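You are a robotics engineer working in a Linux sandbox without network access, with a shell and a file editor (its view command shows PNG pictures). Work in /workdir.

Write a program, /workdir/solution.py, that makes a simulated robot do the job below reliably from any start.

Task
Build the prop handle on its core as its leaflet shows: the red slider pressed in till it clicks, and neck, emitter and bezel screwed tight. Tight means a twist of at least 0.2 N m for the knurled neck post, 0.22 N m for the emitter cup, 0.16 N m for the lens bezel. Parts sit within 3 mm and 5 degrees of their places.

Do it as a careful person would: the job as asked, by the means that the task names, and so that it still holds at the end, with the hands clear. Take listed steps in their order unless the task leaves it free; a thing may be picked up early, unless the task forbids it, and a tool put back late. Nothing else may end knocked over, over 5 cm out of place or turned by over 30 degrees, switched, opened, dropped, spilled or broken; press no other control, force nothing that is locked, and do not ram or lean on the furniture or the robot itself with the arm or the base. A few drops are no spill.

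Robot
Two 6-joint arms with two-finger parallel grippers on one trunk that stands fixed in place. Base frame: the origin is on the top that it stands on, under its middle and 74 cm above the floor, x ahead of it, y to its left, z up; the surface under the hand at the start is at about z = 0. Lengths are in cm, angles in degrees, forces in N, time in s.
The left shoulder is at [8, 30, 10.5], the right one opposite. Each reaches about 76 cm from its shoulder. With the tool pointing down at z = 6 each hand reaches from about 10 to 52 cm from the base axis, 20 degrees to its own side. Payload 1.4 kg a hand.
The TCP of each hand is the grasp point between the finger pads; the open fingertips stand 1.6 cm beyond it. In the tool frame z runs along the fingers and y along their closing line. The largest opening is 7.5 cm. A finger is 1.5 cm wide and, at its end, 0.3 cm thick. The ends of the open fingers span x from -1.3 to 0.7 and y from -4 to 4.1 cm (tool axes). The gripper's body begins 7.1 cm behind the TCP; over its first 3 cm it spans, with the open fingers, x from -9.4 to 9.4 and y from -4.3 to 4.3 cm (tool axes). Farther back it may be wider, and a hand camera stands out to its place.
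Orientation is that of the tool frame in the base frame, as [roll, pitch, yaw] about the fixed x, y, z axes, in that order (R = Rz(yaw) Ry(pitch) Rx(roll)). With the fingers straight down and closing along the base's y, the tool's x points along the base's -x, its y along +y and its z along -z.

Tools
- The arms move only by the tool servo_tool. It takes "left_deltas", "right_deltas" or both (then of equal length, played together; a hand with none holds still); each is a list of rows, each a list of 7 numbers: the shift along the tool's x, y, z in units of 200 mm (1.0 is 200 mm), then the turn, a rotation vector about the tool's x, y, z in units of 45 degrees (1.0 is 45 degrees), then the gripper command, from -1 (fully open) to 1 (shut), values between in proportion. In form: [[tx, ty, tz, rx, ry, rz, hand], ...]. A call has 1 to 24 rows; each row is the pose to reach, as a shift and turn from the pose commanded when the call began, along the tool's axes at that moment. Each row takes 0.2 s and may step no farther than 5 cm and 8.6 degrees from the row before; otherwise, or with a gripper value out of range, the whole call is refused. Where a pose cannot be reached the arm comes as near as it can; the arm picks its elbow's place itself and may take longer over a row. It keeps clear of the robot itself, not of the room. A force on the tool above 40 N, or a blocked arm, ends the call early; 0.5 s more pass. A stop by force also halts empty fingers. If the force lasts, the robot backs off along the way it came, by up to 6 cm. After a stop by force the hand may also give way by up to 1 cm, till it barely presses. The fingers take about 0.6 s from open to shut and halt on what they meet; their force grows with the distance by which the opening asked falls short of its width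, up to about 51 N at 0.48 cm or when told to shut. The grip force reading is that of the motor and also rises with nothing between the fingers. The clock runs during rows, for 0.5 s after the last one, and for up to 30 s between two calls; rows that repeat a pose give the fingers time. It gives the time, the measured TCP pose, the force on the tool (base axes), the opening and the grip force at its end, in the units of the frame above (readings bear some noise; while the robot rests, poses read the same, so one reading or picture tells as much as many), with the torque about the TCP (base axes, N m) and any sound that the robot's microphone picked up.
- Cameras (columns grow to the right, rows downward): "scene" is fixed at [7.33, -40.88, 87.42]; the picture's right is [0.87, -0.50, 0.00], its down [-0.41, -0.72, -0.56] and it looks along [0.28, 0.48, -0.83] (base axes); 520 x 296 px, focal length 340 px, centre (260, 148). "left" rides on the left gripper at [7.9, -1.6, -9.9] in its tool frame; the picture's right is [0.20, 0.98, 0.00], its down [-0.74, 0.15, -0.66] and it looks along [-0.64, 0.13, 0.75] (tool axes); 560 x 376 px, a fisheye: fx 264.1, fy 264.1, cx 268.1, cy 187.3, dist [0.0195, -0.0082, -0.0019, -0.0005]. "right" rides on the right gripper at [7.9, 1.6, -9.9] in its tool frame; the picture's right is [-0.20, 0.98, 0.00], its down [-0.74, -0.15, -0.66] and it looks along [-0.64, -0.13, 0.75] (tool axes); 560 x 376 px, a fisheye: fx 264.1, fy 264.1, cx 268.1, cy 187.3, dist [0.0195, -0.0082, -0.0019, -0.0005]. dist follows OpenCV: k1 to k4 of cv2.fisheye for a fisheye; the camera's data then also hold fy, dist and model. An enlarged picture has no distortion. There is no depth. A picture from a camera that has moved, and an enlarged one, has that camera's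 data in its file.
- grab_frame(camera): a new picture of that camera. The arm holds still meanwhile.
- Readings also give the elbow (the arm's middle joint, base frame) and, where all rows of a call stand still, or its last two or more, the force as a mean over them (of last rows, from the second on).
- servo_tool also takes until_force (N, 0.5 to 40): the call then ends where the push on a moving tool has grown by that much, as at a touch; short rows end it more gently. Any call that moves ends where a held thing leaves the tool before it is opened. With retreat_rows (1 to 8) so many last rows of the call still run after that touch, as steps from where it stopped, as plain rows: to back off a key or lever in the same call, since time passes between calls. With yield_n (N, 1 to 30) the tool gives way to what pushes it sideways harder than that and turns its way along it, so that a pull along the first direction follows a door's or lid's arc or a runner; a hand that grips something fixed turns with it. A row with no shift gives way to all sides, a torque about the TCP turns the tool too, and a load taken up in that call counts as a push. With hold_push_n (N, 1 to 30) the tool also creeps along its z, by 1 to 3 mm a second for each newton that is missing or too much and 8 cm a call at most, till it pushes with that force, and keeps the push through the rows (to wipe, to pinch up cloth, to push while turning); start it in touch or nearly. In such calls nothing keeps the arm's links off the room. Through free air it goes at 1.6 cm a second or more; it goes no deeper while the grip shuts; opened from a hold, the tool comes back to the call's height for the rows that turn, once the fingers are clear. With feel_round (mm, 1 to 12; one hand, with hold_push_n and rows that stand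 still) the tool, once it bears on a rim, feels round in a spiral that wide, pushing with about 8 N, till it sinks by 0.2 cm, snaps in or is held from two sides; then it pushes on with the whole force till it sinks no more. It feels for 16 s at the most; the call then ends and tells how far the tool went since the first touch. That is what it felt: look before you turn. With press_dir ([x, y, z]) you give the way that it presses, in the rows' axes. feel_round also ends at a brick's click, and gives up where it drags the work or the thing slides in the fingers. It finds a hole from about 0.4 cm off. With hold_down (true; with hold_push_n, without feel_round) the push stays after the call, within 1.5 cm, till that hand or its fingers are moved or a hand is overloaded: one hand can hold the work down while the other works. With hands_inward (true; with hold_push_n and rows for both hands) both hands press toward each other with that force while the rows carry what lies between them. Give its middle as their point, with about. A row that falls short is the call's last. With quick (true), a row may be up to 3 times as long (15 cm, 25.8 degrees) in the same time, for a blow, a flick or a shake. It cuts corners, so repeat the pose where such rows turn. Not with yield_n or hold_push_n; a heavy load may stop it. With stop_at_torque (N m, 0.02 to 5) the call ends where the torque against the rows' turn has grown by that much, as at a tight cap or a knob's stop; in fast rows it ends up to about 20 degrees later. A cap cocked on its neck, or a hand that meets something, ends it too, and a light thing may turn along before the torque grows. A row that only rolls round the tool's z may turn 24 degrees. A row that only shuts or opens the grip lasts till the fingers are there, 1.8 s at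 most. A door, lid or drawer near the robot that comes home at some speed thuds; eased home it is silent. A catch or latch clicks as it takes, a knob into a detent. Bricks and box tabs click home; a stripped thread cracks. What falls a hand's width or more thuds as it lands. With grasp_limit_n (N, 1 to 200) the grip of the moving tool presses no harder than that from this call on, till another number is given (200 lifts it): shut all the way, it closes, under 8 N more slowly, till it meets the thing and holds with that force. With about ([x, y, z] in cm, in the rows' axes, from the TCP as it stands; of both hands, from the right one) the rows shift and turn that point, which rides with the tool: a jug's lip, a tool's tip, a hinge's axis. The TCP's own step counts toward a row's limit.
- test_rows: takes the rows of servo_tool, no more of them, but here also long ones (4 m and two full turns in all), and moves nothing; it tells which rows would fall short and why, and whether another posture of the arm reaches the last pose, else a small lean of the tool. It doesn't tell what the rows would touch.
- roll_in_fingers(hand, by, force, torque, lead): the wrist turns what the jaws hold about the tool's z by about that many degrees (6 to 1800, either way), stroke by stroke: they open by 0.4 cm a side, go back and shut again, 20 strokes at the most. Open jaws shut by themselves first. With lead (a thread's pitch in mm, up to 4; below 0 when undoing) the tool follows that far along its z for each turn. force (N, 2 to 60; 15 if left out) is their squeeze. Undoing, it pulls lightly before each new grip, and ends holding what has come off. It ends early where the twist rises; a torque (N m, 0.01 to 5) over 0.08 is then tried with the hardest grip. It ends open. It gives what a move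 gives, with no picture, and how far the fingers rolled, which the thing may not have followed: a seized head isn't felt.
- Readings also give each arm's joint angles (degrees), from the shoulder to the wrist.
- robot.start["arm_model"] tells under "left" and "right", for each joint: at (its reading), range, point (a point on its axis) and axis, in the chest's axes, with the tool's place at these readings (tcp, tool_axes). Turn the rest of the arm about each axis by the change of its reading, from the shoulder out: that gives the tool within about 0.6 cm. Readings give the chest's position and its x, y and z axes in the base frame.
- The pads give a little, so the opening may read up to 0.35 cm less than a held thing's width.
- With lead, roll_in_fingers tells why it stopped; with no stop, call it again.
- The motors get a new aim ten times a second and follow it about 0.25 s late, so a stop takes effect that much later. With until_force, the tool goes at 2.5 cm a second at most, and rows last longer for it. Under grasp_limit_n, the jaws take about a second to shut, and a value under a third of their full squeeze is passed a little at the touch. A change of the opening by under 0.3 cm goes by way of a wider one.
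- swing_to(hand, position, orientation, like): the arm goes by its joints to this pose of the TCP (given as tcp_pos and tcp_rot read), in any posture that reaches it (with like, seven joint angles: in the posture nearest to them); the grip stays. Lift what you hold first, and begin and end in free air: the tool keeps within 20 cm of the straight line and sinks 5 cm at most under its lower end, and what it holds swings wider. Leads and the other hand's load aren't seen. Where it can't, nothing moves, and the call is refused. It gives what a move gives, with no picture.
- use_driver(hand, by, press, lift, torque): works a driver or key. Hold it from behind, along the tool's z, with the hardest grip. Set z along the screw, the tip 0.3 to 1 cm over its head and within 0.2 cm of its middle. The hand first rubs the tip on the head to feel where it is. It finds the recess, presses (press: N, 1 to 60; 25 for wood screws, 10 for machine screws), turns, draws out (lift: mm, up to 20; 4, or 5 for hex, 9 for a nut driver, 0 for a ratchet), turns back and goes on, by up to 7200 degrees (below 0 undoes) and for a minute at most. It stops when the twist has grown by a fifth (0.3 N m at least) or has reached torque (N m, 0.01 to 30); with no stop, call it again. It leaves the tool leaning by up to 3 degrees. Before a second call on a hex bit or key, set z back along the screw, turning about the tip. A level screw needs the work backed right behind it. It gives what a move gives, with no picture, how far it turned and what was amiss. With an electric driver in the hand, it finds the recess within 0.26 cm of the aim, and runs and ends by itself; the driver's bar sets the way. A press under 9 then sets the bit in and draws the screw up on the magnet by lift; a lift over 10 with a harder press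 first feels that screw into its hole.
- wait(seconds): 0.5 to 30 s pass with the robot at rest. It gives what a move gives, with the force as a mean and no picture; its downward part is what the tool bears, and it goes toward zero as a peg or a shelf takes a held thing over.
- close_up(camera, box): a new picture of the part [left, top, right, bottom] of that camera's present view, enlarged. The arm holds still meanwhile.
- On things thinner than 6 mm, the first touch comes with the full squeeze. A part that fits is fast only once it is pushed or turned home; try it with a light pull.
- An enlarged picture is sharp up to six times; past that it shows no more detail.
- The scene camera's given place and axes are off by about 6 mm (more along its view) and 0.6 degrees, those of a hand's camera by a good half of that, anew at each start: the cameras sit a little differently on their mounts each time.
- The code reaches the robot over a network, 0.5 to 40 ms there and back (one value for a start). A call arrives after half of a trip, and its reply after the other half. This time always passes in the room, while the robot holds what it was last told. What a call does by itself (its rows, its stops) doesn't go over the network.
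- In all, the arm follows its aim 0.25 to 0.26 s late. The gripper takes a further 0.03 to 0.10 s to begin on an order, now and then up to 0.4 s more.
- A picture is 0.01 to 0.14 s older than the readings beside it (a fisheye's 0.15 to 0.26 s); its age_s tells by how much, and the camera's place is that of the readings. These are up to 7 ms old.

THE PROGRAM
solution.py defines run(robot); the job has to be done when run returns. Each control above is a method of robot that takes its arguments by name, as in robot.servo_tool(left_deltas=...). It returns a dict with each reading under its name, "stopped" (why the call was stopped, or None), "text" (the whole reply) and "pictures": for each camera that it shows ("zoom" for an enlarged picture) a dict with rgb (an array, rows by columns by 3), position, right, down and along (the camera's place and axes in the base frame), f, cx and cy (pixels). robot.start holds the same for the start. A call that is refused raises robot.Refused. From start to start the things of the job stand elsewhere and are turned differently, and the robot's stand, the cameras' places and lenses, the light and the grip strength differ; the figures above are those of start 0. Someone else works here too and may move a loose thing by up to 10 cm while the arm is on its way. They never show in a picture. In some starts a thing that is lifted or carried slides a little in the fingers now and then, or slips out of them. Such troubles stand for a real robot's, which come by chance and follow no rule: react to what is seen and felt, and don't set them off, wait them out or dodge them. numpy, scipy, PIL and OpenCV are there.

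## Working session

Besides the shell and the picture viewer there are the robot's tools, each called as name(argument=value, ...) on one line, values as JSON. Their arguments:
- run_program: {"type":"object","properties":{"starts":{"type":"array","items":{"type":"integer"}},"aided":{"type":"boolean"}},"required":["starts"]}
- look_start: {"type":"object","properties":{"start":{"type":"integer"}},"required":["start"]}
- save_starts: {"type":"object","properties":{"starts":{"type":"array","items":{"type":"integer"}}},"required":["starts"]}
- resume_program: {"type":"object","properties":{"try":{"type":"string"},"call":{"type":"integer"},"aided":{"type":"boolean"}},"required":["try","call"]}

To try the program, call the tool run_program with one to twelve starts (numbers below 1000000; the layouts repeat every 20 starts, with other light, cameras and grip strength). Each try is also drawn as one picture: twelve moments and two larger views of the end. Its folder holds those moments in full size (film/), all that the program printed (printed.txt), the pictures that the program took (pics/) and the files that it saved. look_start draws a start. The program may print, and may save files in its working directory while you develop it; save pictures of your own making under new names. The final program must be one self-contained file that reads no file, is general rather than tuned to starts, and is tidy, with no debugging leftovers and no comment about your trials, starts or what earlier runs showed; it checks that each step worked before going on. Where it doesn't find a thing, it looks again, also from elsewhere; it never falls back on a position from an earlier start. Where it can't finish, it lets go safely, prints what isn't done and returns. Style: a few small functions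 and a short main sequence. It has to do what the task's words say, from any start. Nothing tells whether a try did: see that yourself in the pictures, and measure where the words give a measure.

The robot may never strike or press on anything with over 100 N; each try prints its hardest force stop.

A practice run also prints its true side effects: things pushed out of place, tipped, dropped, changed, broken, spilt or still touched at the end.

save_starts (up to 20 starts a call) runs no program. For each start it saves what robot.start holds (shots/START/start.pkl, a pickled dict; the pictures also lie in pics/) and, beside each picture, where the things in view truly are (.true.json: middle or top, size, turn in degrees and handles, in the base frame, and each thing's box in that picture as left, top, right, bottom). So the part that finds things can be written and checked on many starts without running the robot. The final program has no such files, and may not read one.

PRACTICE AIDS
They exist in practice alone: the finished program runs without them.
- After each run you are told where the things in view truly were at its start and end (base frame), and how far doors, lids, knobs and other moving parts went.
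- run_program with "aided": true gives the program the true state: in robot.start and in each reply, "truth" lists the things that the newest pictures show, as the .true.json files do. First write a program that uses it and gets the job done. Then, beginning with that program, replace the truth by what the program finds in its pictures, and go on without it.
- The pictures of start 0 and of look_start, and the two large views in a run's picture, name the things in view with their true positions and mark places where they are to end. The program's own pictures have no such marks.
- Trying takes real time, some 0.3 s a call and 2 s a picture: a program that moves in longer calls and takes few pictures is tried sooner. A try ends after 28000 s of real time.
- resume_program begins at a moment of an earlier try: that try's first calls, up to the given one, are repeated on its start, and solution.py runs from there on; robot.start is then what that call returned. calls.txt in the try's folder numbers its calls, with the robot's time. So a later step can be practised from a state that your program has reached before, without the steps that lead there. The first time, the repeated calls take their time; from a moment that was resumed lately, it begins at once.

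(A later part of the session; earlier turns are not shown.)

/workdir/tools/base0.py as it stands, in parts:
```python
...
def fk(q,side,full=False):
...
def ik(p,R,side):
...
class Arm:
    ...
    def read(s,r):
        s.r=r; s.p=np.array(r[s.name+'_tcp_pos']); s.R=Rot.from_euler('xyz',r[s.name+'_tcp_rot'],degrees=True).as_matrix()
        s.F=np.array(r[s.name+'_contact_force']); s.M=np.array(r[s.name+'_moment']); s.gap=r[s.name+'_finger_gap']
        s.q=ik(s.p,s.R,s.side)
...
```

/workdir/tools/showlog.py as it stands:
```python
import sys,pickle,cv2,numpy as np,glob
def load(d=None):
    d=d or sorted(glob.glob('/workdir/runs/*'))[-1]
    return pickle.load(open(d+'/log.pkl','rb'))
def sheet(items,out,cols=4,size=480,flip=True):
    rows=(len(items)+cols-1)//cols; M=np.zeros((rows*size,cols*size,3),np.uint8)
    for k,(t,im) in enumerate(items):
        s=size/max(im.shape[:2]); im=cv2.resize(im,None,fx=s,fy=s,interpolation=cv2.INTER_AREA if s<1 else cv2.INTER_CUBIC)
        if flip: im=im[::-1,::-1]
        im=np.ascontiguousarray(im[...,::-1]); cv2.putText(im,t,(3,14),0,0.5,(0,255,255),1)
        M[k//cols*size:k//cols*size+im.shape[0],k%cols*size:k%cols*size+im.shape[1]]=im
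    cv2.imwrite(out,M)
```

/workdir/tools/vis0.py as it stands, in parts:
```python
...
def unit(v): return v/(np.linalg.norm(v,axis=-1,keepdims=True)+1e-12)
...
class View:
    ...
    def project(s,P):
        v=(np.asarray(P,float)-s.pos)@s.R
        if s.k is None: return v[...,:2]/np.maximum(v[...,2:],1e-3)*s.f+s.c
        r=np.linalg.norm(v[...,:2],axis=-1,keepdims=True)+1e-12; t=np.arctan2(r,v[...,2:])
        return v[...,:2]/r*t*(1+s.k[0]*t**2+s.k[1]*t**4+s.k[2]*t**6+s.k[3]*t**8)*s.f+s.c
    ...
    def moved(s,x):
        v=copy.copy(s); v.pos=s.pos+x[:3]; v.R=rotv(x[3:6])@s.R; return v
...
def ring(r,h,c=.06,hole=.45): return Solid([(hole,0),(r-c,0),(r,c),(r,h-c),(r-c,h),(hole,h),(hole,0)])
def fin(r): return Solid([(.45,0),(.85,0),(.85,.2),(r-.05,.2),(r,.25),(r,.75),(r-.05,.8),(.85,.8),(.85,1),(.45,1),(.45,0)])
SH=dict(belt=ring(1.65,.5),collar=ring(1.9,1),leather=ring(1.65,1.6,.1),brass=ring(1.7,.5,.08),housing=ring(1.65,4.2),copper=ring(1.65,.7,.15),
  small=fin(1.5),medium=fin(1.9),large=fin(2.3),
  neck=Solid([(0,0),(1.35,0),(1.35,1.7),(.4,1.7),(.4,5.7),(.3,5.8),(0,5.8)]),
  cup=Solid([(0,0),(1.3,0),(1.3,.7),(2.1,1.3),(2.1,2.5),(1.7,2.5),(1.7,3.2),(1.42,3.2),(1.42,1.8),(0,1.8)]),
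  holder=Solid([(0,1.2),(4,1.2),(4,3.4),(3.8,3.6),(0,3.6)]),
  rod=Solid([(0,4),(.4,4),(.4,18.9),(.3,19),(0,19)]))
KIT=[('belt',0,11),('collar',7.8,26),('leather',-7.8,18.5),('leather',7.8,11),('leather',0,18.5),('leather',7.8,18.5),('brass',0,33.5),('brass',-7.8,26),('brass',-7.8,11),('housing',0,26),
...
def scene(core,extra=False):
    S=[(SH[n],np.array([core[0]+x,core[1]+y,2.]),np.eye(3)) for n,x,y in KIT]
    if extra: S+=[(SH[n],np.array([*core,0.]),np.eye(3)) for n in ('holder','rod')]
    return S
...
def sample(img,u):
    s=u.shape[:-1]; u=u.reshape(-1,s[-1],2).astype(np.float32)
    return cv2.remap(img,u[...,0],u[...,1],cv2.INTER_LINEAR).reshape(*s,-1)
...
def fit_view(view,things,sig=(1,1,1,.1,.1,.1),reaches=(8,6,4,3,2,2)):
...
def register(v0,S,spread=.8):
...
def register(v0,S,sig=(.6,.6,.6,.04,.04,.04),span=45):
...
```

run_program(starts=[0,4])

```text
start 0: the program ran to its end; ended at 124 s after 124 calls; force stops 0; side effects: none; picture: runs/008_start0/film.png
truly, at the start (base frame, cm): belt ring middle [34.3, 14.1, 2.3], turned -90.0 degrees; ribbed collar middle [42.1, 30.0, 2.5], turned -90.0 degrees; leather grip ring middle [26.5, 22.5, 2.8], turned -90.0 degrees; brass spacer middle [34.3, 37.5, 2.3], turned -90.0 degrees; leather grip ring middle [42.1, 15.0, 2.8], turned -90.0 degrees; brass spacer middle [26.5, 30.0, 2.3], turned -90.0 degrees; leather grip ring middle [34.3, 22.5, 2.8], turned -90.0 degrees; brass spacer middle [26.5, 15.0, 2.3], turned -90.0 degrees; leather grip ring middle [42.1, 22.5, 2.8], turned -90.0 degrees; switch housing middle [33.6, 30.0, 4.1], turned -90.0 degrees; copper ring middle [26.5, -22.6, 2.4], turned -90.0 degrees; small cooling fin middle [26.5, -7.0, 2.5], turned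 -90.0 degrees; medium cooling fin middle [42.1, -22.6, 2.5], turned -90.0 degrees; large cooling fin middle [34.3, -7.0, 2.5], turned -90.0 degrees; lamp module middle [51.5, -21.6, 2.4], turned 124.0 degrees; green lens middle [46.7, 0.0, 2.2], turned 127.0 degrees
truly, at the end (base frame, cm): belt ring middle [34.3, 14.1, 2.3], turned -90.0 degrees; ribbed collar middle [42.1, 30.0, 2.5], turned -90.0 degrees; leather grip ring middle [26.5, 22.5, 2.8], turned -90.0 degrees; brass spacer middle [34.3, 37.5, 2.3], turned -90.0 degrees; leather grip ring middle [42.1, 15.0, 2.8], turned -90.0 degrees; brass spacer middle [26.5, 30.0, 2.3], turned -90.0 degrees; leather grip ring middle [34.3, 22.5, 2.8], turned -90.0 degrees; brass spacer middle [26.5, 15.0, 2.3], turned -90.0 degrees; leather grip ring middle [42.1, 22.5, 2.8], turned -90.0 degrees; switch housing middle [33.6, 30.0, 4.1], turned -90.0 degrees; copper ring middle [26.5, -22.6, 2.4], turned -90.0 degrees; small cooling fin middle [26.5, -7.0, 2.5], turned -90.0 degrees; medium cooling fin middle [42.1, -22.6, 2.5], turned -90.0 degrees; large cooling fin middle [34.3, -7.0, 2.5], turned -90.0 degrees; lamp module middle [51.5, -21.6, 2.4], turned 124.0 degrees; green lens middle [46.7, 0.0, 2.2], turned 127.0 degrees

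start 4: the program ran to its end; ended at 126 s after 124 calls; force stops 0; side effects: none; picture: runs/008_start4/film.png
truly, at the start (base frame, cm): belt ring middle [34.3, 14.1, 2.3], turned -90.0 degrees; ribbed collar middle [42.1, 30.0, 2.5], turned -90.0 degrees; leather grip ring middle [26.5, 22.5, 2.8], turned -90.0 degrees; brass spacer middle [34.3, 37.5, 2.3], turned -90.0 degrees; leather grip ring middle [42.1, 15.0, 2.8], turned -90.0 degrees; brass spacer middle [26.5, 30.0, 2.3], turned -90.0 degrees; leather grip ring middle [34.3, 22.5, 2.8], turned -90.0 degrees; brass spacer middle [26.5, 15.0, 2.3], turned -90.0 degrees; leather grip ring middle [42.1, 22.5, 2.8], turned -90.0 degrees; switch housing middle [33.6, 30.0, 4.1], turned -90.0 degrees; copper ring middle [26.5, -22.6, 2.4], turned -90.0 degrees; small cooling fin middle [26.5, -7.0, 2.5], turned -90.0 degrees; medium cooling fin middle [42.1, -22.6, 2.5], turned -90.0 degrees; large cooling fin middle [34.3, -7.0, 2.5], turned -90.0 degrees; lamp module middle [40.9, -29.2, 2.4], turned 138.0 degrees; green lens middle [39.8, 0.7, 2.2], turned -56.0 degrees
truly, at the end (base frame, cm): belt ring middle [34.3, 14.1, 2.3], turned -90.0 degrees; ribbed collar middle [42.1, 30.0, 2.5], turned -90.0 degrees; leather grip ring middle [26.5, 22.5, 2.8], turned -90.0 degrees; brass spacer middle [34.3, 37.5, 2.3], turned -90.0 degrees; leather grip ring middle [42.1, 15.0, 2.8], turned -90.0 degrees; brass spacer middle [26.5, 30.0, 2.3], turned -90.0 degrees; leather grip ring middle [34.3, 22.5, 2.8], turned -90.0 degrees; brass spacer middle [26.5, 15.0, 2.3], turned -90.0 degrees; leather grip ring middle [42.1, 22.5, 2.8], turned -90.0 degrees; switch housing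 middle [33.6, 30.0, 4.1], turned -90.0 degrees; copper ring middle [26.5, -22.6, 2.4], turned -90.0 degrees; small cooling fin middle [26.5, -7.0, 2.5], turned -90.0 degrees; medium cooling fin middle [42.1, -22.6, 2.5], turned -90.0 degrees; large cooling fin middle [34.3, -7.0, 2.5], turned -90.0 degrees; lamp module middle [40.9, -29.2, 2.4], turned 138.0 degrees; green lens middle [39.8, 0.7, 2.2], turned -56.0 degrees
```

```bash
cd /workdir; export OMP_NUM_THREADS=1 OPENBLAS_NUM_THREADS=1; cat > /tmp/b.py <<'EOF'
import sys; sys.path.insert(0,'tools')
from showlog import *; from vis0 import *
V=pickle.load(open('/tmp/views.pkl','rb'))
def side(v,axis,z0,z1,w,ppc=100):
    "picture resampled on the upright plane through the axis that faces the camera"
    d=unit((np.array([*axis,0])-v.pos)*[1,1,0]); e=np.array([d[1],-d[0],0])
    a,z=np.meshgrid(np.arange(-w,w,1/ppc),np.arange(z1,z0,-1/ppc))
    im=sample(v.rgb,v.project(np.array([*axis,0])+a[...,None]*e+z[...,None]*[0,0,1]))
    im=(255*(im/255.)**.7).astype(np.uint8).copy()
    for k in np.arange(np.ceil(z0*2)/2,z1,.5):
        y=int((z1-k)*ppc); im[y,::4]=(255,0,0); cv2.putText(im,'%.1f'%k,(0,y),0,.4,(255,255,0))
    for k in np.arange(-np.floor(w),w,.5): im[::6,int((k+w)*ppc)]=(255,0,0)
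    return im
ims=[side(V[i][1],ax,z0,z0+6.2,2.6 if i!=15 else 4.6) for i,ax,z0 in [(21,(34.3,-14.8),1.7),(22,(42.1,-14.8),.5),(25,(42.1,-22.6),.5),(13,(33.5,4.1),14),(26,(51.5,-21.6),0),(15,(46.7,0),0),(15,(33.5,4.1),0),(3,(34.3,30),.5)]]
ims[5]=side(V[15][1],(46.7,0),0,6.2,2.6)
h=min(i.shape[0] for i in ims); a=np.hstack([i[:h] for i in ims[:4]]); b=np.hstack([i[:h] for i in ims[4:]]); a=np.pad(a,((0,0),(0,b.shape[1]-a.shape[1]),(0,0)))
cv2.imwrite('v/a.png',np.vstack([a,b])[...,::-1])
for i in (21,22,25,13,26,15,3): print(i,V[i][1].pos)
EOF
python3 /tmp/b.py
```

```text
Traceback (most recent call last):
  File "/tmp/b.py", line 14, in <module>
    ims=[side(V[i][1],ax,z0,z0+6.2,2.6 if i!=15 else 4.6) for i,ax,z0 in [(21,(34.3,-14.8),1.7),(22,(42.1,-14.8),.5),(25,(42.1,-22.6),.5),(13,(33.5,4.1),14),(26,(51.5,-21.6),0),(15,(46.7,0),0),(15,(33.5,4.1),0),(3,(34.3,30),.5)]]
         ~~~~^^^^^^^^^^^^^^^^^^^^^^^^^^^^^^^^^^^^^^^^^^^^
  File "/tmp/b.py", line 11, in side
    y=int((z1-k)*ppc); im[y,::4]=(255,0,0); cv2.putText(im,'%.1f'%k,(0,y),0,.4,(255,255,0))
                       ~~^^^^^^^
IndexError: index 620 is out of bounds for axis 0 with size 620
```

View /workdir/v/a.png

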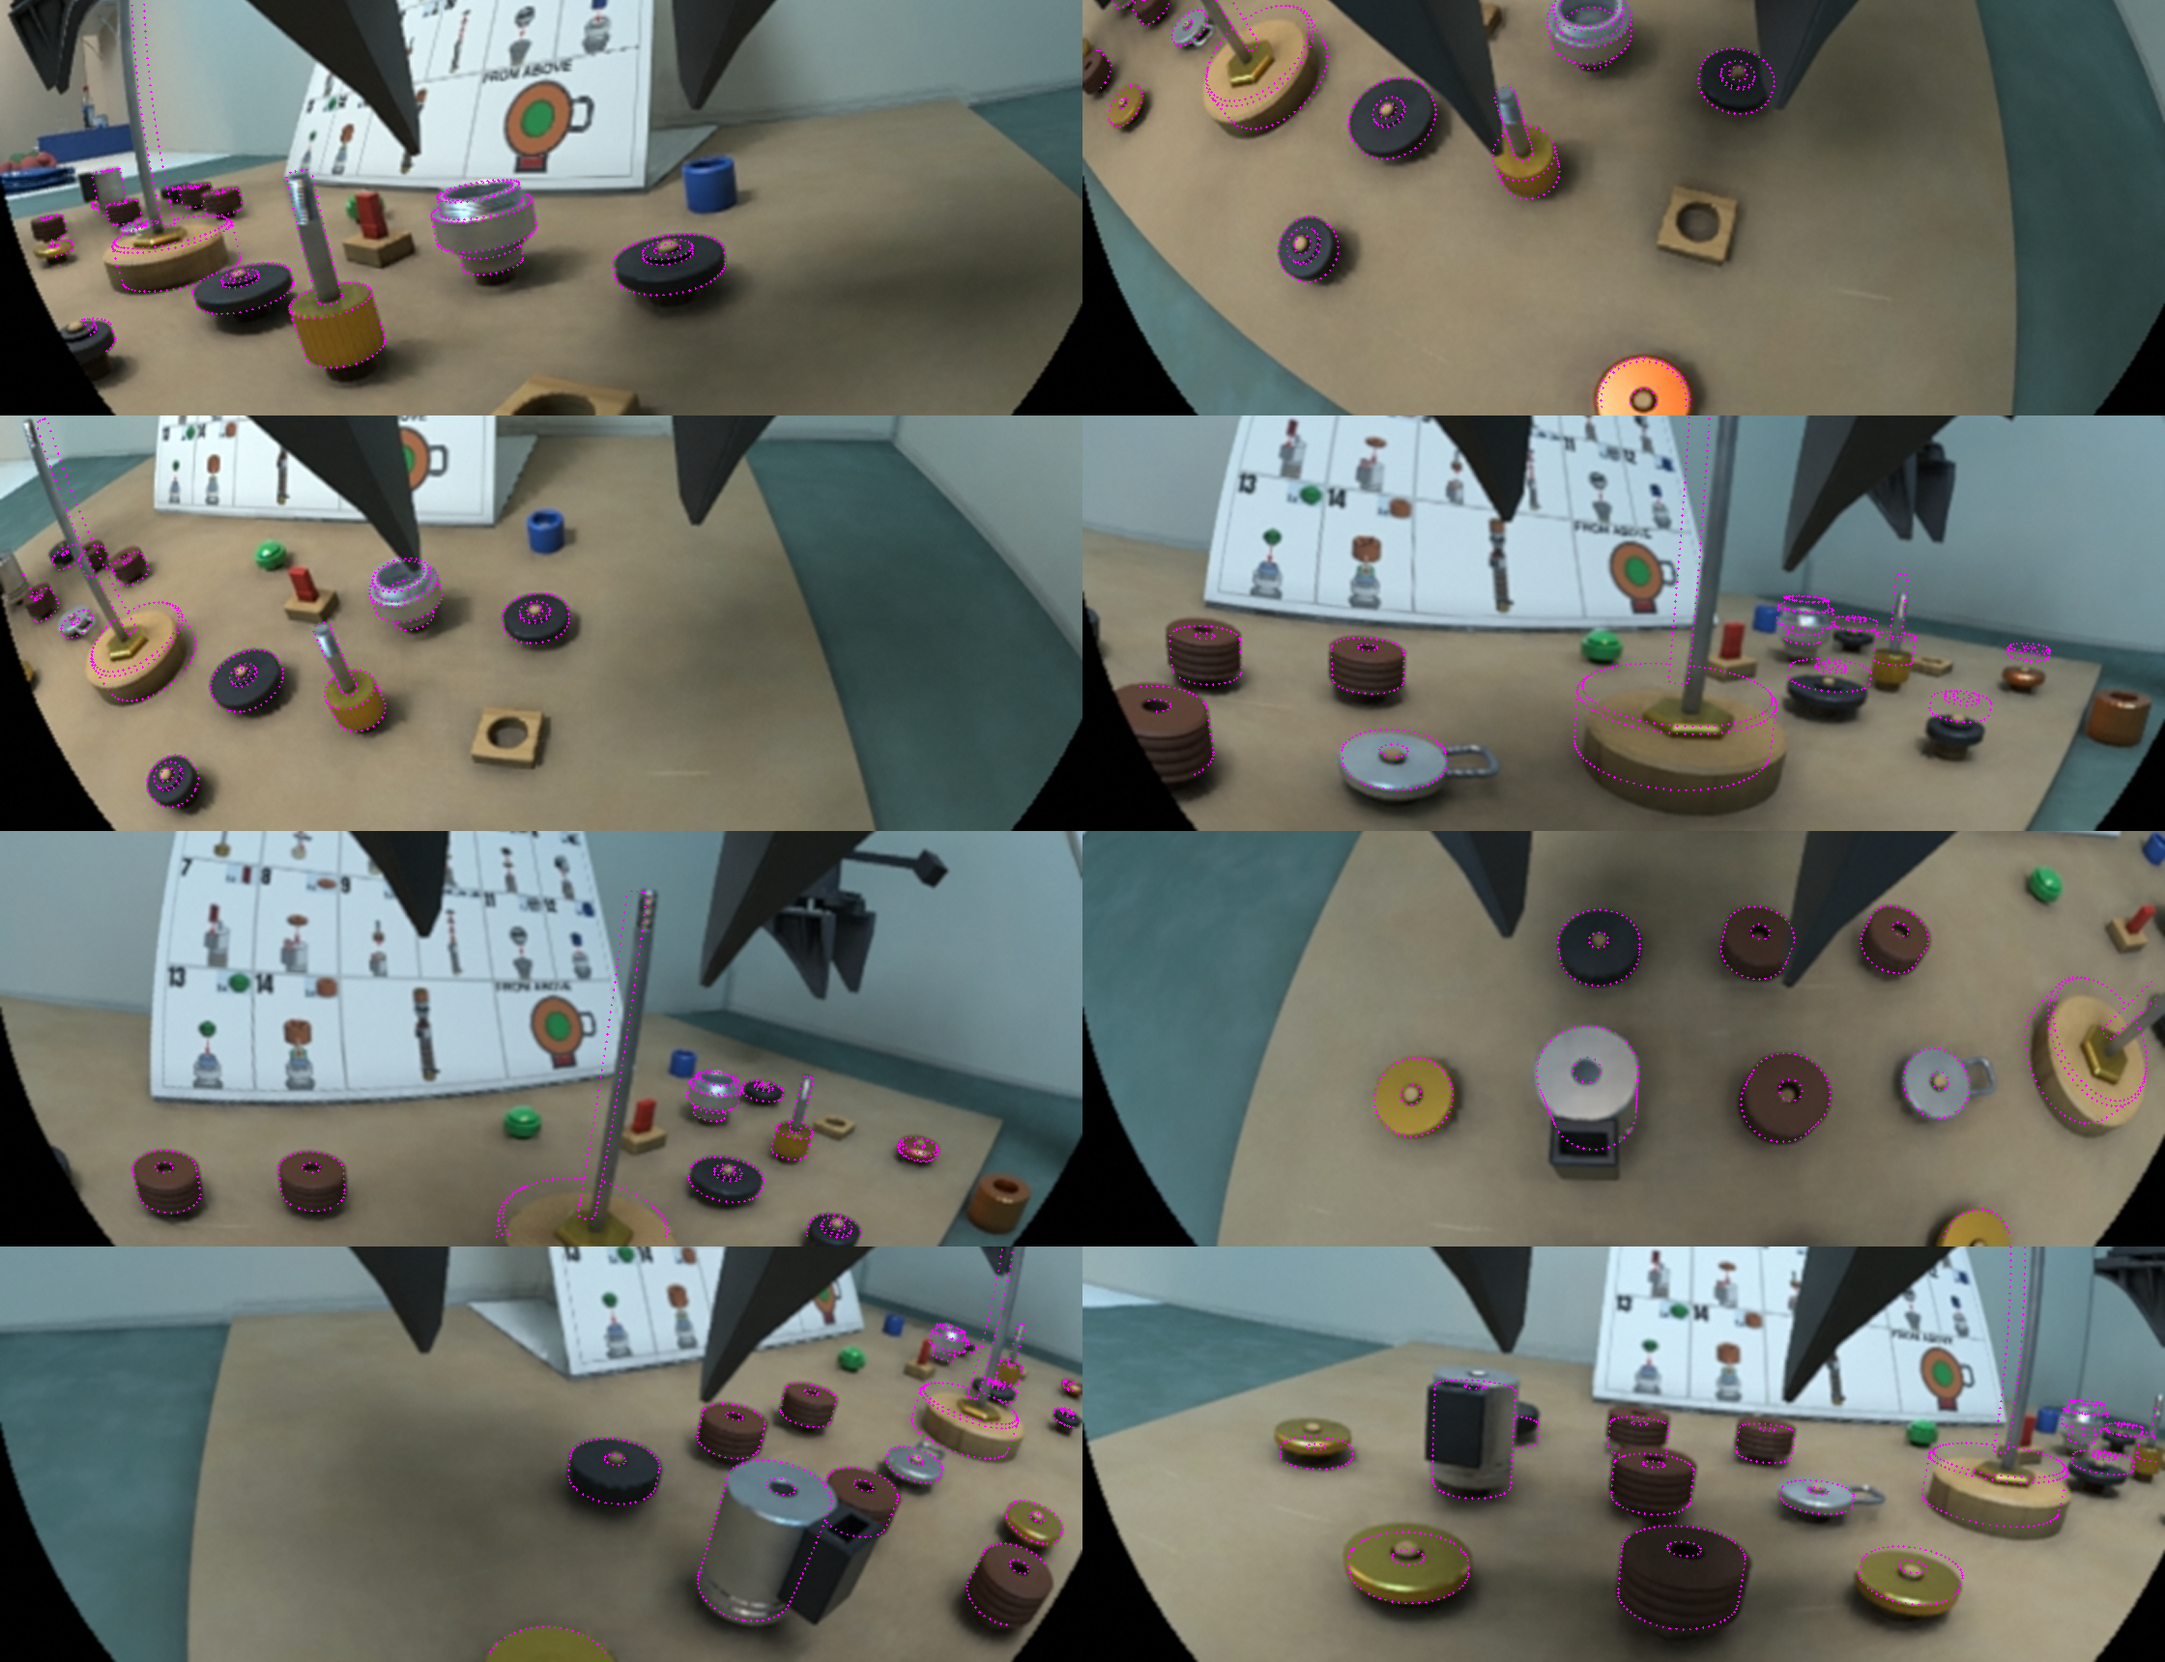

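```bash
cd /workdir; export OMP_NUM_THREADS=1 OPENBLAS_NUM_THREADS=1; rm v/a.png; sed -i 's/y=int((z1-k)\*ppc);/y=min(len(im)-1,int((z1-k)*ppc));/' /tmp/b.py; python3 /tmp/b.py
```

```text
21 [ 26.7863877  -28.7766179    9.70488242]
22 [ 26.7863877  -28.7766179    9.70488242]
25 [ 26.7863877  -28.7766179    9.70488242]
13 [19.16549728 18.05442089 18.62745022]
26 [ 26.7863877  -28.7766179    9.70488242]
15 [19.5194931  17.54344988 11.07670137]
3 [14.52795324 25.65884401 10.13600335]
```

View /workdir/v/a.png

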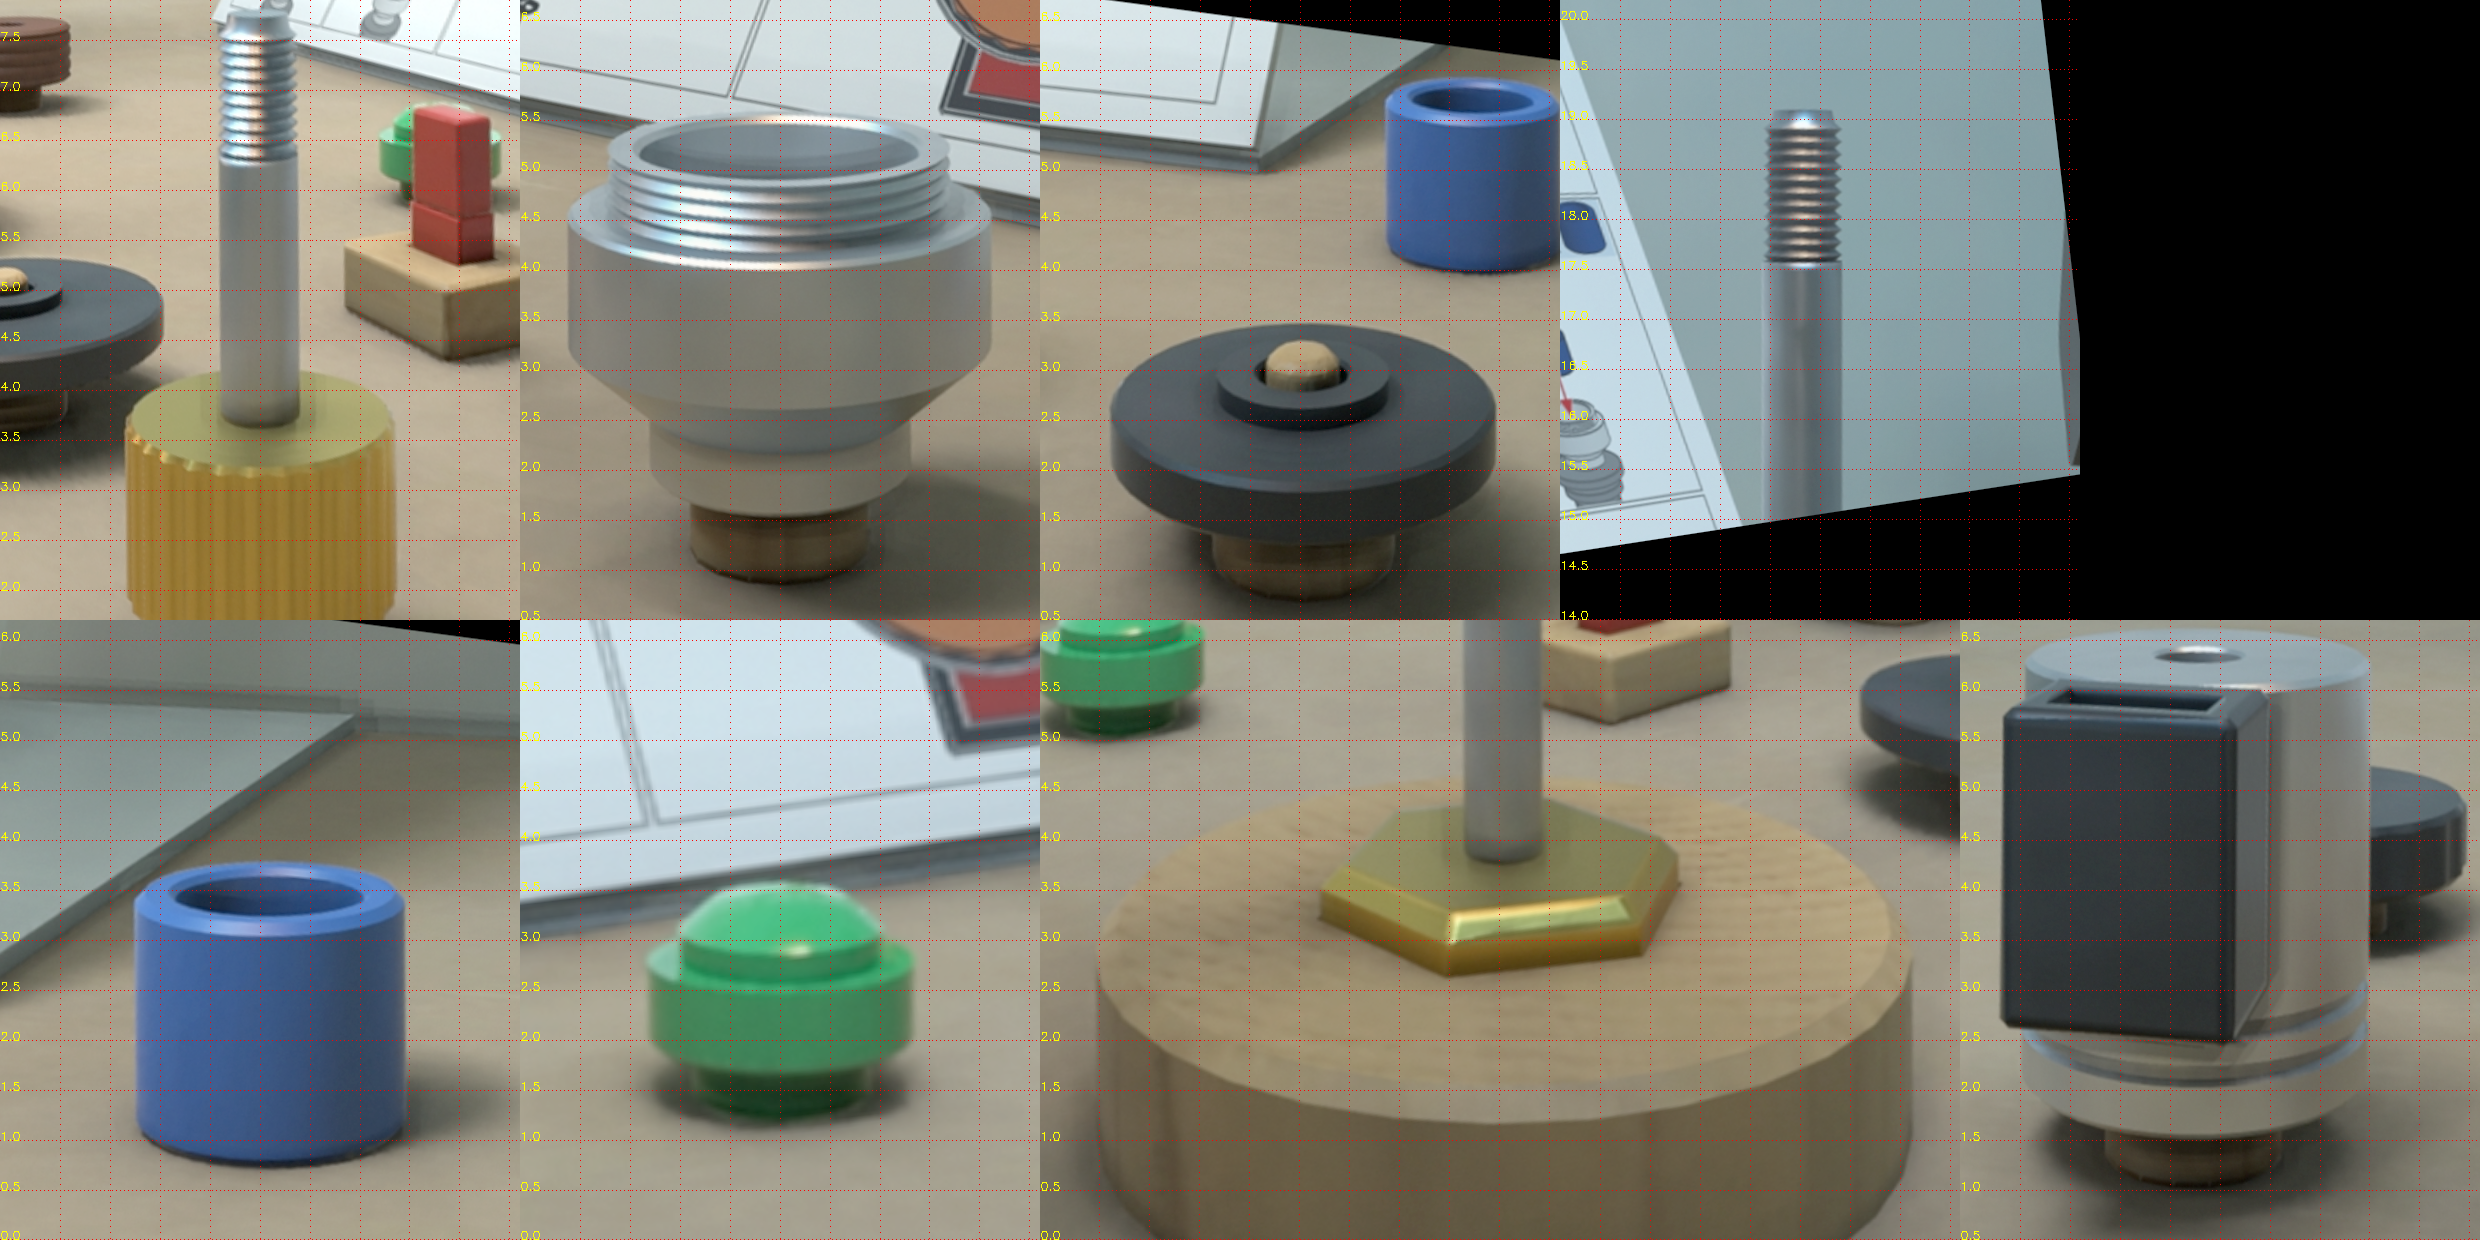

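```bash
cd /workdir; export OMP_NUM_THREADS=1 OPENBLAS_NUM_THREADS=1; python3 - <<'EOF'
s=open('tools/vis0.py').read()
s=s.replace("(1.35,1.7),(.4,1.7)","(1.35,1.6),(.4,1.6)").replace("(1.3,.7),(2.1,1.3)","(1.3,.6),(2.1,1.25)").replace("(.85,.2),(r-.05,.2),(r,.25),(r,.75),(r-.05,.8),(.85,.8)","(.85,.2),(r-.05,.2),(r,.25),(r,.7),(r-.05,.75),(.85,.75)")
s=s.replace("(4,1.2),(4,3.4),(3.8,3.6),(0,3.6)","(4,1.2),(4,3.1),(3.8,3.3),(0,3.3)").replace("(.4,18.9),(.3,19),(0,19)","(.4,18.9),(.3,19.05),(0,19.05)")
s=s.replace("np.array([*core,0.])","np.array([core[0]-.8,core[1]+.1,0.])")
open('tools/vis0.py','w').write(s)
EOF
cat > /tmp/c.py <<'EOF'
import sys; sys.path.insert(0,'tools')
from showlog import *; from vis0 import *
d=sys.argv[1]
L=[e for e in load('runs/'+d) if 'pic' in e]
S=scene((34.3,4)); out=[]
for i,e in enumerate(L):
    v0=View(e['pic']); q,v=register(v0,S); x,q,H=fit_view(v,S,reaches=(2,)); v=v.moved(x)
    out.append((e['cam'],e['r'],v0.pos,v0.R,v.pos,v.R,q,H))
pickle.dump(out,open(f'/tmp/{d}.pkl','wb'))
EOF
python3 /tmp/c.py 008_start0 & python3 /tmp/c.py 008_start4; wait
cat > /tmp/d.py <<'EOF'
import sys,pickle; sys.path.insert(0,'tools')
from base0 import *
from scipy.optimize import least_squares
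def rotv(v): return Rot.from_rotvec(v).as_matrix()
def grav(q,s):
    p,R,pts,ax=fk(q,s,True)
    com=[(1,(pts[1]+pts[2])/2,1.5),(2,(pts[2]+pts[3])/2,1.0),(3,(pts[3]+pts[4])/2,.45),(4,pts[4]+R@[0,0,2],.4),(5,p+R@[-3.5,0,-9],.7)]
    return np.array([sum(ax[j]@np.cross(c-pts[j],[0,0,-9.81*m])/100 for k,c,m in com if k>=j) for j in range(6)])
for d in ('008_start0','008_start4'):
  D=pickle.load(open(f'/tmp/{d}.pkl','rb'))
  for name,s in (('left',1),('right',-1)):
    E=[e for e in D if e[0]==name]
    Q=[];Tc=[]
    for e in E:
        p=np.array(e[1][name+'_tcp_pos']); R=Rot.from_euler('xyz',e[1][name+'_tcp_rot'],degrees=True).as_matrix(); Q.append(ik(p,R,s)); Tc.append((R.T@(e[2]-p),R.T@e[3]))
    cp=np.mean([t[0] for t in Tc],0); cR=Rot.from_matrix([t[1] for t in Tc]).mean().as_matrix()
    G=[grav(q,s) for q in Q]
    print(d,name,'q',np.round([e[6] for e in E],2), cp)
    def res(x,mode,raw=False):
        o=[]
        for e,q,g in zip(E,Q,G):
            dq=x[:6].copy()
            if mode>=1: dq+=x[12:18]*g
            if mode>=2: dq+=x[18:24]*np.tanh(g/.05)
            if mode>=3: dq+=x[24:30]*(q-[0,20,90,50,90,0])/57
            p,R=fk(q+dq,s); r=np.r_[p+R@(cp+x[6:9])-e[4],Rot.from_matrix(R@rotv(np.radians(x[9:12]))@cR@e[5].T).as_rotvec(degrees=True)]
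            o.append(r)
        if raw: return np.array(o)
        return np.r_[np.ravel(o)/.1,x[6:12]/.4,x/5]
    for mode in range(4):
        r=least_squares(res,np.zeros(30),args=(mode,),loss='soft_l1'); o=res(r.x,mode,True)
        print(mode,'mad',np.median(np.abs(o),0)*1.48,'x',r.x[:12+6*mode].round(2))
EOF
python3 /tmp/d.py
```

```text
Traceback (most recent call last):
  File "/tmp/d.py", line 15, in <module>
    p=np.array(e[1][name+'_tcp_pos']); R=Rot.from_euler('xyz',e[1][name+'_tcp_rot'],degrees=True).as_matrix(); Q.append(ik(p,R,s)); Tc.append((R.T@(e[2]-p),R.T@e[3]))
               ~~~~^^^^^^^^^^^^^^^^^
KeyError: 'left_tcp_pos'
```

```bash
cd /workdir; export OMP_NUM_THREADS=1 OPENBLAS_NUM_THREADS=1; python3 - <<'EOF'
import sys,pickle; sys.path.insert(0,'tools')
from showlog import *
for d in ('008_start0','008_start4'):
    L=load('runs/'+d); D=pickle.load(open(f'/tmp/{d}.pkl','rb')); k=0
    for i,e in enumerate(L):
        if 'pic' in e:
            if k==0: print(e['r'])
            D[k]=(D[k][0],L[i-1]['r'],*D[k][2:]); k+=1
    pickle.dump(D,open(f'/tmp/{d}.pkl','wb'))
EOF
python3 /tmp/d.py
```

```text
{'stopped': None, 'text': 'taken', 'taken': ''}
{'stopped': None, 'text': 'taken', 'taken': ''}
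008_start0 left q [0.5  0.5  0.66 0.59 0.57 0.53 0.6  0.61 0.67 0.59 0.63 0.56 0.54 0.5  0.54 0.59 0.6  0.63 0.64 0.52 0.59 0.53 0.55 0.53 0.67 0.58 0.47 0.49 0.59 0.52] [ 8.   -1.73 -9.99]
0 mad [0.17 0.26 0.2  0.79 0.94 1.73] x [-0.22 -2.08  2.37 -0.98 -1.18 -3.1  -0.5   0.25  0.04 -0.39 -0.71 -0.02]
1 mad [0.18 0.32 0.23 0.61 0.57 1.61] x [-0.54 -1.52 -5.18  0.62 -1.72 -3.46 -0.45  0.21  0.73 -0.68 -1.35 -0.01  0.    0.    1.09  1.21  5.88  0.48]
2 mad [0.17 0.31 0.28 0.45 0.45 1.16] x [ -0.47  -0.78  -3.83   0.61  -1.52  -3.15  -0.41   0.23   0.74  -0.53  -1.22  -0.02   0.     0.02   1.55   1.2    2.24   0.25  -0.    -0.78  -3.83  -0.08   0.62 147.52]
3 mad [0.17 0.24 0.13 0.51 0.57 0.66] x [-0.29 -4.27  1.35  1.96 -1.41 -3.84 -0.23  0.12  0.55 -0.35 -1.06  0.    0.    0.88 -0.37  0.43 -0.4   0.24 -0.   -4.27  1.35 -0.1   0.77 15.98  0.36 -7.66 -1.19 -4.05 -0.82 -1.55]
008_start0 right q [0.64 0.57 0.63 0.41 0.61 0.51 0.67 0.66 0.57 0.69 0.48 0.51 0.61 0.59 0.55 0.42 0.49 0.58 0.66 0.5  0.6  0.55 0.61 0.55 0.51 0.54 0.42 0.59 0.54 0.49] [ 7.87  1.75 -9.93]
0 mad [0.15 0.16 0.16 0.37 0.28 0.54] x [ 0.16 -0.78  0.87  0.13  1.42  1.02 -0.33 -0.17 -0.06  0.29 -0.1   0.03]
1 mad [0.11 0.17 0.21 0.39 0.24 0.57] x [ 0.08 -1.13 -1.2   0.69  1.19  0.92 -0.29 -0.15  0.25  0.47 -0.28  0.03  0.    0.1   0.25  0.6   1.56  0.45]
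2 mad [0.12 0.18 0.2  0.34 0.2  0.52] x [ 0.16 -0.56 -0.49  0.49  1.12  1.06 -0.28 -0.19  0.19  0.56 -0.25  0.04  0.    0.11  0.22  0.53  3.46  0.25  0.   -0.56 -0.49  0.12 -0.2  30.59]
3 mad [0.14 0.14 0.16 0.35 0.16 0.47] x [ 0.63  1.97 -2.14  0.69  1.16  0.89 -0.04 -0.19  0.12  0.49  0.15  0.04  0.   -0.53  0.8  -0.04 12.05  0.03 -0.    1.97 -2.14  0.05 -0.4   0.54 -1.    4.32 -0.92 -0.71  3.28 -0.81]
008_start4 left q [0.46 0.53 0.64 0.56 0.58 0.47 0.62 0.61 0.68 0.58 0.63 0.56 0.54 0.54 0.57 0.61 0.63 0.64 0.63 0.53 0.6  0.52 0.55 0.53 0.67 0.6  0.43 0.53 0.62 0.53] [ 7.86 -1.73 -9.93]
0 mad [0.15 0.09 0.25 0.31 0.4  0.83] x [ 0.37 -2.72  2.41 -2.27  0.33  0.15 -0.41 -0.01  0.67  0.14 -0.3   0.01]
1 mad [0.17 0.09 0.16 0.42 0.19 0.72] x [ 0.34 -2.72  1.11 -1.38  0.11  0.1  -0.35  0.01  1.15 -0.07 -0.75  0.01 -0.    0.09  0.02  1.14  4.53  0.73]
2 mad [0.16 0.09 0.16 0.32 0.21 0.45] x [ 0.41 -1.38  0.35 -1.55  0.14  0.25 -0.35  0.04  1.07 -0.09 -0.74 -0.   -0.    0.09  0.13  1.04  3.37  0.25  0.   -1.37  0.35  0.02  0.2  83.64]
3 mad [0.13 0.12 0.1  0.33 0.27 0.26] x [ 0.18 -2.81  2.85 -0.72  0.18  0.   -0.32 -0.03  1.04  0.01 -0.71  0.01  0.    0.42 -0.78  0.58 -1.94  0.25 -0.   -2.81  2.85  0.04  0.26 51.27  0.51 -3.21 -0.71 -2.14 -2.1  -0.45]
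008_start4 right q [0.53 0.48 0.54 0.38 0.55 0.42 0.65 0.59 0.48 0.61 0.41 0.49 0.55 0.51 0.49 0.39 0.4  0.49 0.58 0.44 0.51 0.48 0.51 0.43 0.43 0.46 0.4  0.52 0.47 0.43] [ 7.96  1.69 -9.96]
0 mad [0.2  0.31 0.24 0.42 0.47 0.82] x [-1.38 -0.34  0.59  1.47 -1.38  1.97 -0.09 -0.3   0.07 -0.62 -0.25  0.06]
1 mad [0.18 0.26 0.25 0.41 0.2  0.71] x [-1.61 -0.36  1.24  2.   -1.65  1.62  0.01 -0.25  0.55 -0.45 -0.6   0.06  0.    0.07 -0.35  1.7   2.14  0.3 ]
2 mad [0.21 0.3  0.23 0.38 0.2  0.71] x [-1.5  -0.15  0.53  1.46 -1.7   1.72  0.02 -0.3   0.5  -0.36 -0.62  0.06  0.    0.07 -0.31  1.51  2.97  0.23  0.   -0.15  0.53  0.56 -0.09 12.14]
3 mad [0.18 0.29 0.19 0.38 0.19 0.46] x [-0.45  0.74 -0.75  0.54 -1.76  1.62  0.15 -0.35 -0.04 -0.3  -0.31  0.07 -0.   -0.21  0.38  0.86  7.82  0.14  0.    0.74 -0.75  0.41 -0.13  3.36 -1.74  0.85 -1.47 -0.15  1.59 -1.41]
```

```bash
cd /workdir; export OMP_NUM_THREADS=1 OPENBLAS_NUM_THREADS=1; python3 -c "import matplotlib; print(matplotlib.__version__)"; cat > tools/plot.py <<'EOF'
import numpy as np, cv2
def panel(x,y,title='',w=320,h=220,c=None,line=False):
    im=np.full((h,w,3),255,np.uint8); x=np.array(x,float); y=np.array(y,float)
    x0,x1,y0,y1=x.min(),x.max()+1e-9,y.min(),y.max()+1e-9
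    f=lambda a,b:(int(35+(a-x0)/(x1-x0)*(w-45)),int(h-18-(b-y0)/(y1-y0)*(h-38)))
    if x0<0<x1: cv2.line(im,f(0,y0),f(0,y1),(200,200,200))
    if y0<0<y1: cv2.line(im,f(x0,0),f(x1,0),(200,200,200))
    for i,(a,b) in enumerate(zip(x,y)):
        cv2.circle(im,f(a,b),2,(0,0,255) if c is None or c[i]>0 else (255,0,0),-1)
        if line and i: cv2.line(im,f(x[i-1],y[i-1]),f(a,b),(120,120,120))
    for t,p in ((title,(40,12)),('%.2f'%y1,(0,24)),('%.2f'%y0,(0,h-18)),('%.2f'%x0,(35,h-4)),('%.2f'%x1,(w-45,h-4))): cv2.putText(im,t,p,0,.38,(0,0,0))
    cv2.rectangle(im,(0,0),(w-1,h-1),(0,0,0)); return im
def grid(ps,cols,out):
    while len(ps)%cols: ps.append(ps[0]*0)
    cv2.imwrite(out,np.vstack([np.hstack(ps[i:i+cols]) for i in range(0,len(ps),cols)]))
EOF
cat > /tmp/e.py <<'EOF'
exec(open('/tmp/d.py').read().split("for d in")[0])
from plot import *
ps=[]
for d in ('008_start0','008_start4'):
  D=pickle.load(open(f'/tmp/{d}.pkl','rb'))
  for name,s in (('left',1),('right',-1)):
    E=[e for e in D if e[0]==name]
    Q=[];Tc=[]
    for e in E:
        p=np.array(e[1][name+'_tcp_pos']); R=Rot.from_euler('xyz',e[1][name+'_tcp_rot'],degrees=True).as_matrix(); Q.append(ik(p,R,s)); Tc.append((R.T@(e[2]-p),R.T@e[3]))
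    cp=np.array([7.9,-1.6*s,-9.9]); cR=Rot.from_matrix([t[1] for t in Tc]).mean().as_matrix(); Q=np.array(Q)
    G=np.array([grav(q,s) for q in Q]); dq=[]
    for e,q in zip(E,Q):
        R=e[5]@cR.T; dq.append(ik(e[4]-R@cp,R,s)-q)
    dq=np.array(dq); mv=np.diff(Q,axis=0,prepend=Q[:1])
    for j in range(6): ps.append(panel(G[:,j] if j else Q[:,0],dq[:,j],f'{d[-1]} {name} J{j+1} vs grav',c=mv[:,j]))
    for j in range(6): ps.append(panel(Q[:,j],dq[:,j],f'{d[-1]} {name} J{j+1} vs q',c=mv[:,j]))
grid(ps,6,'v/a.png')
EOF
python3 /tmp/e.py
```

```text
Traceback (most recent call last):
  File "<string>", line 1, in <module>
    import matplotlib; print(matplotlib.__version__)
    ^^^^^^^^^^^^^^^^^
ModuleNotFoundError: No module named 'matplotlib'
```

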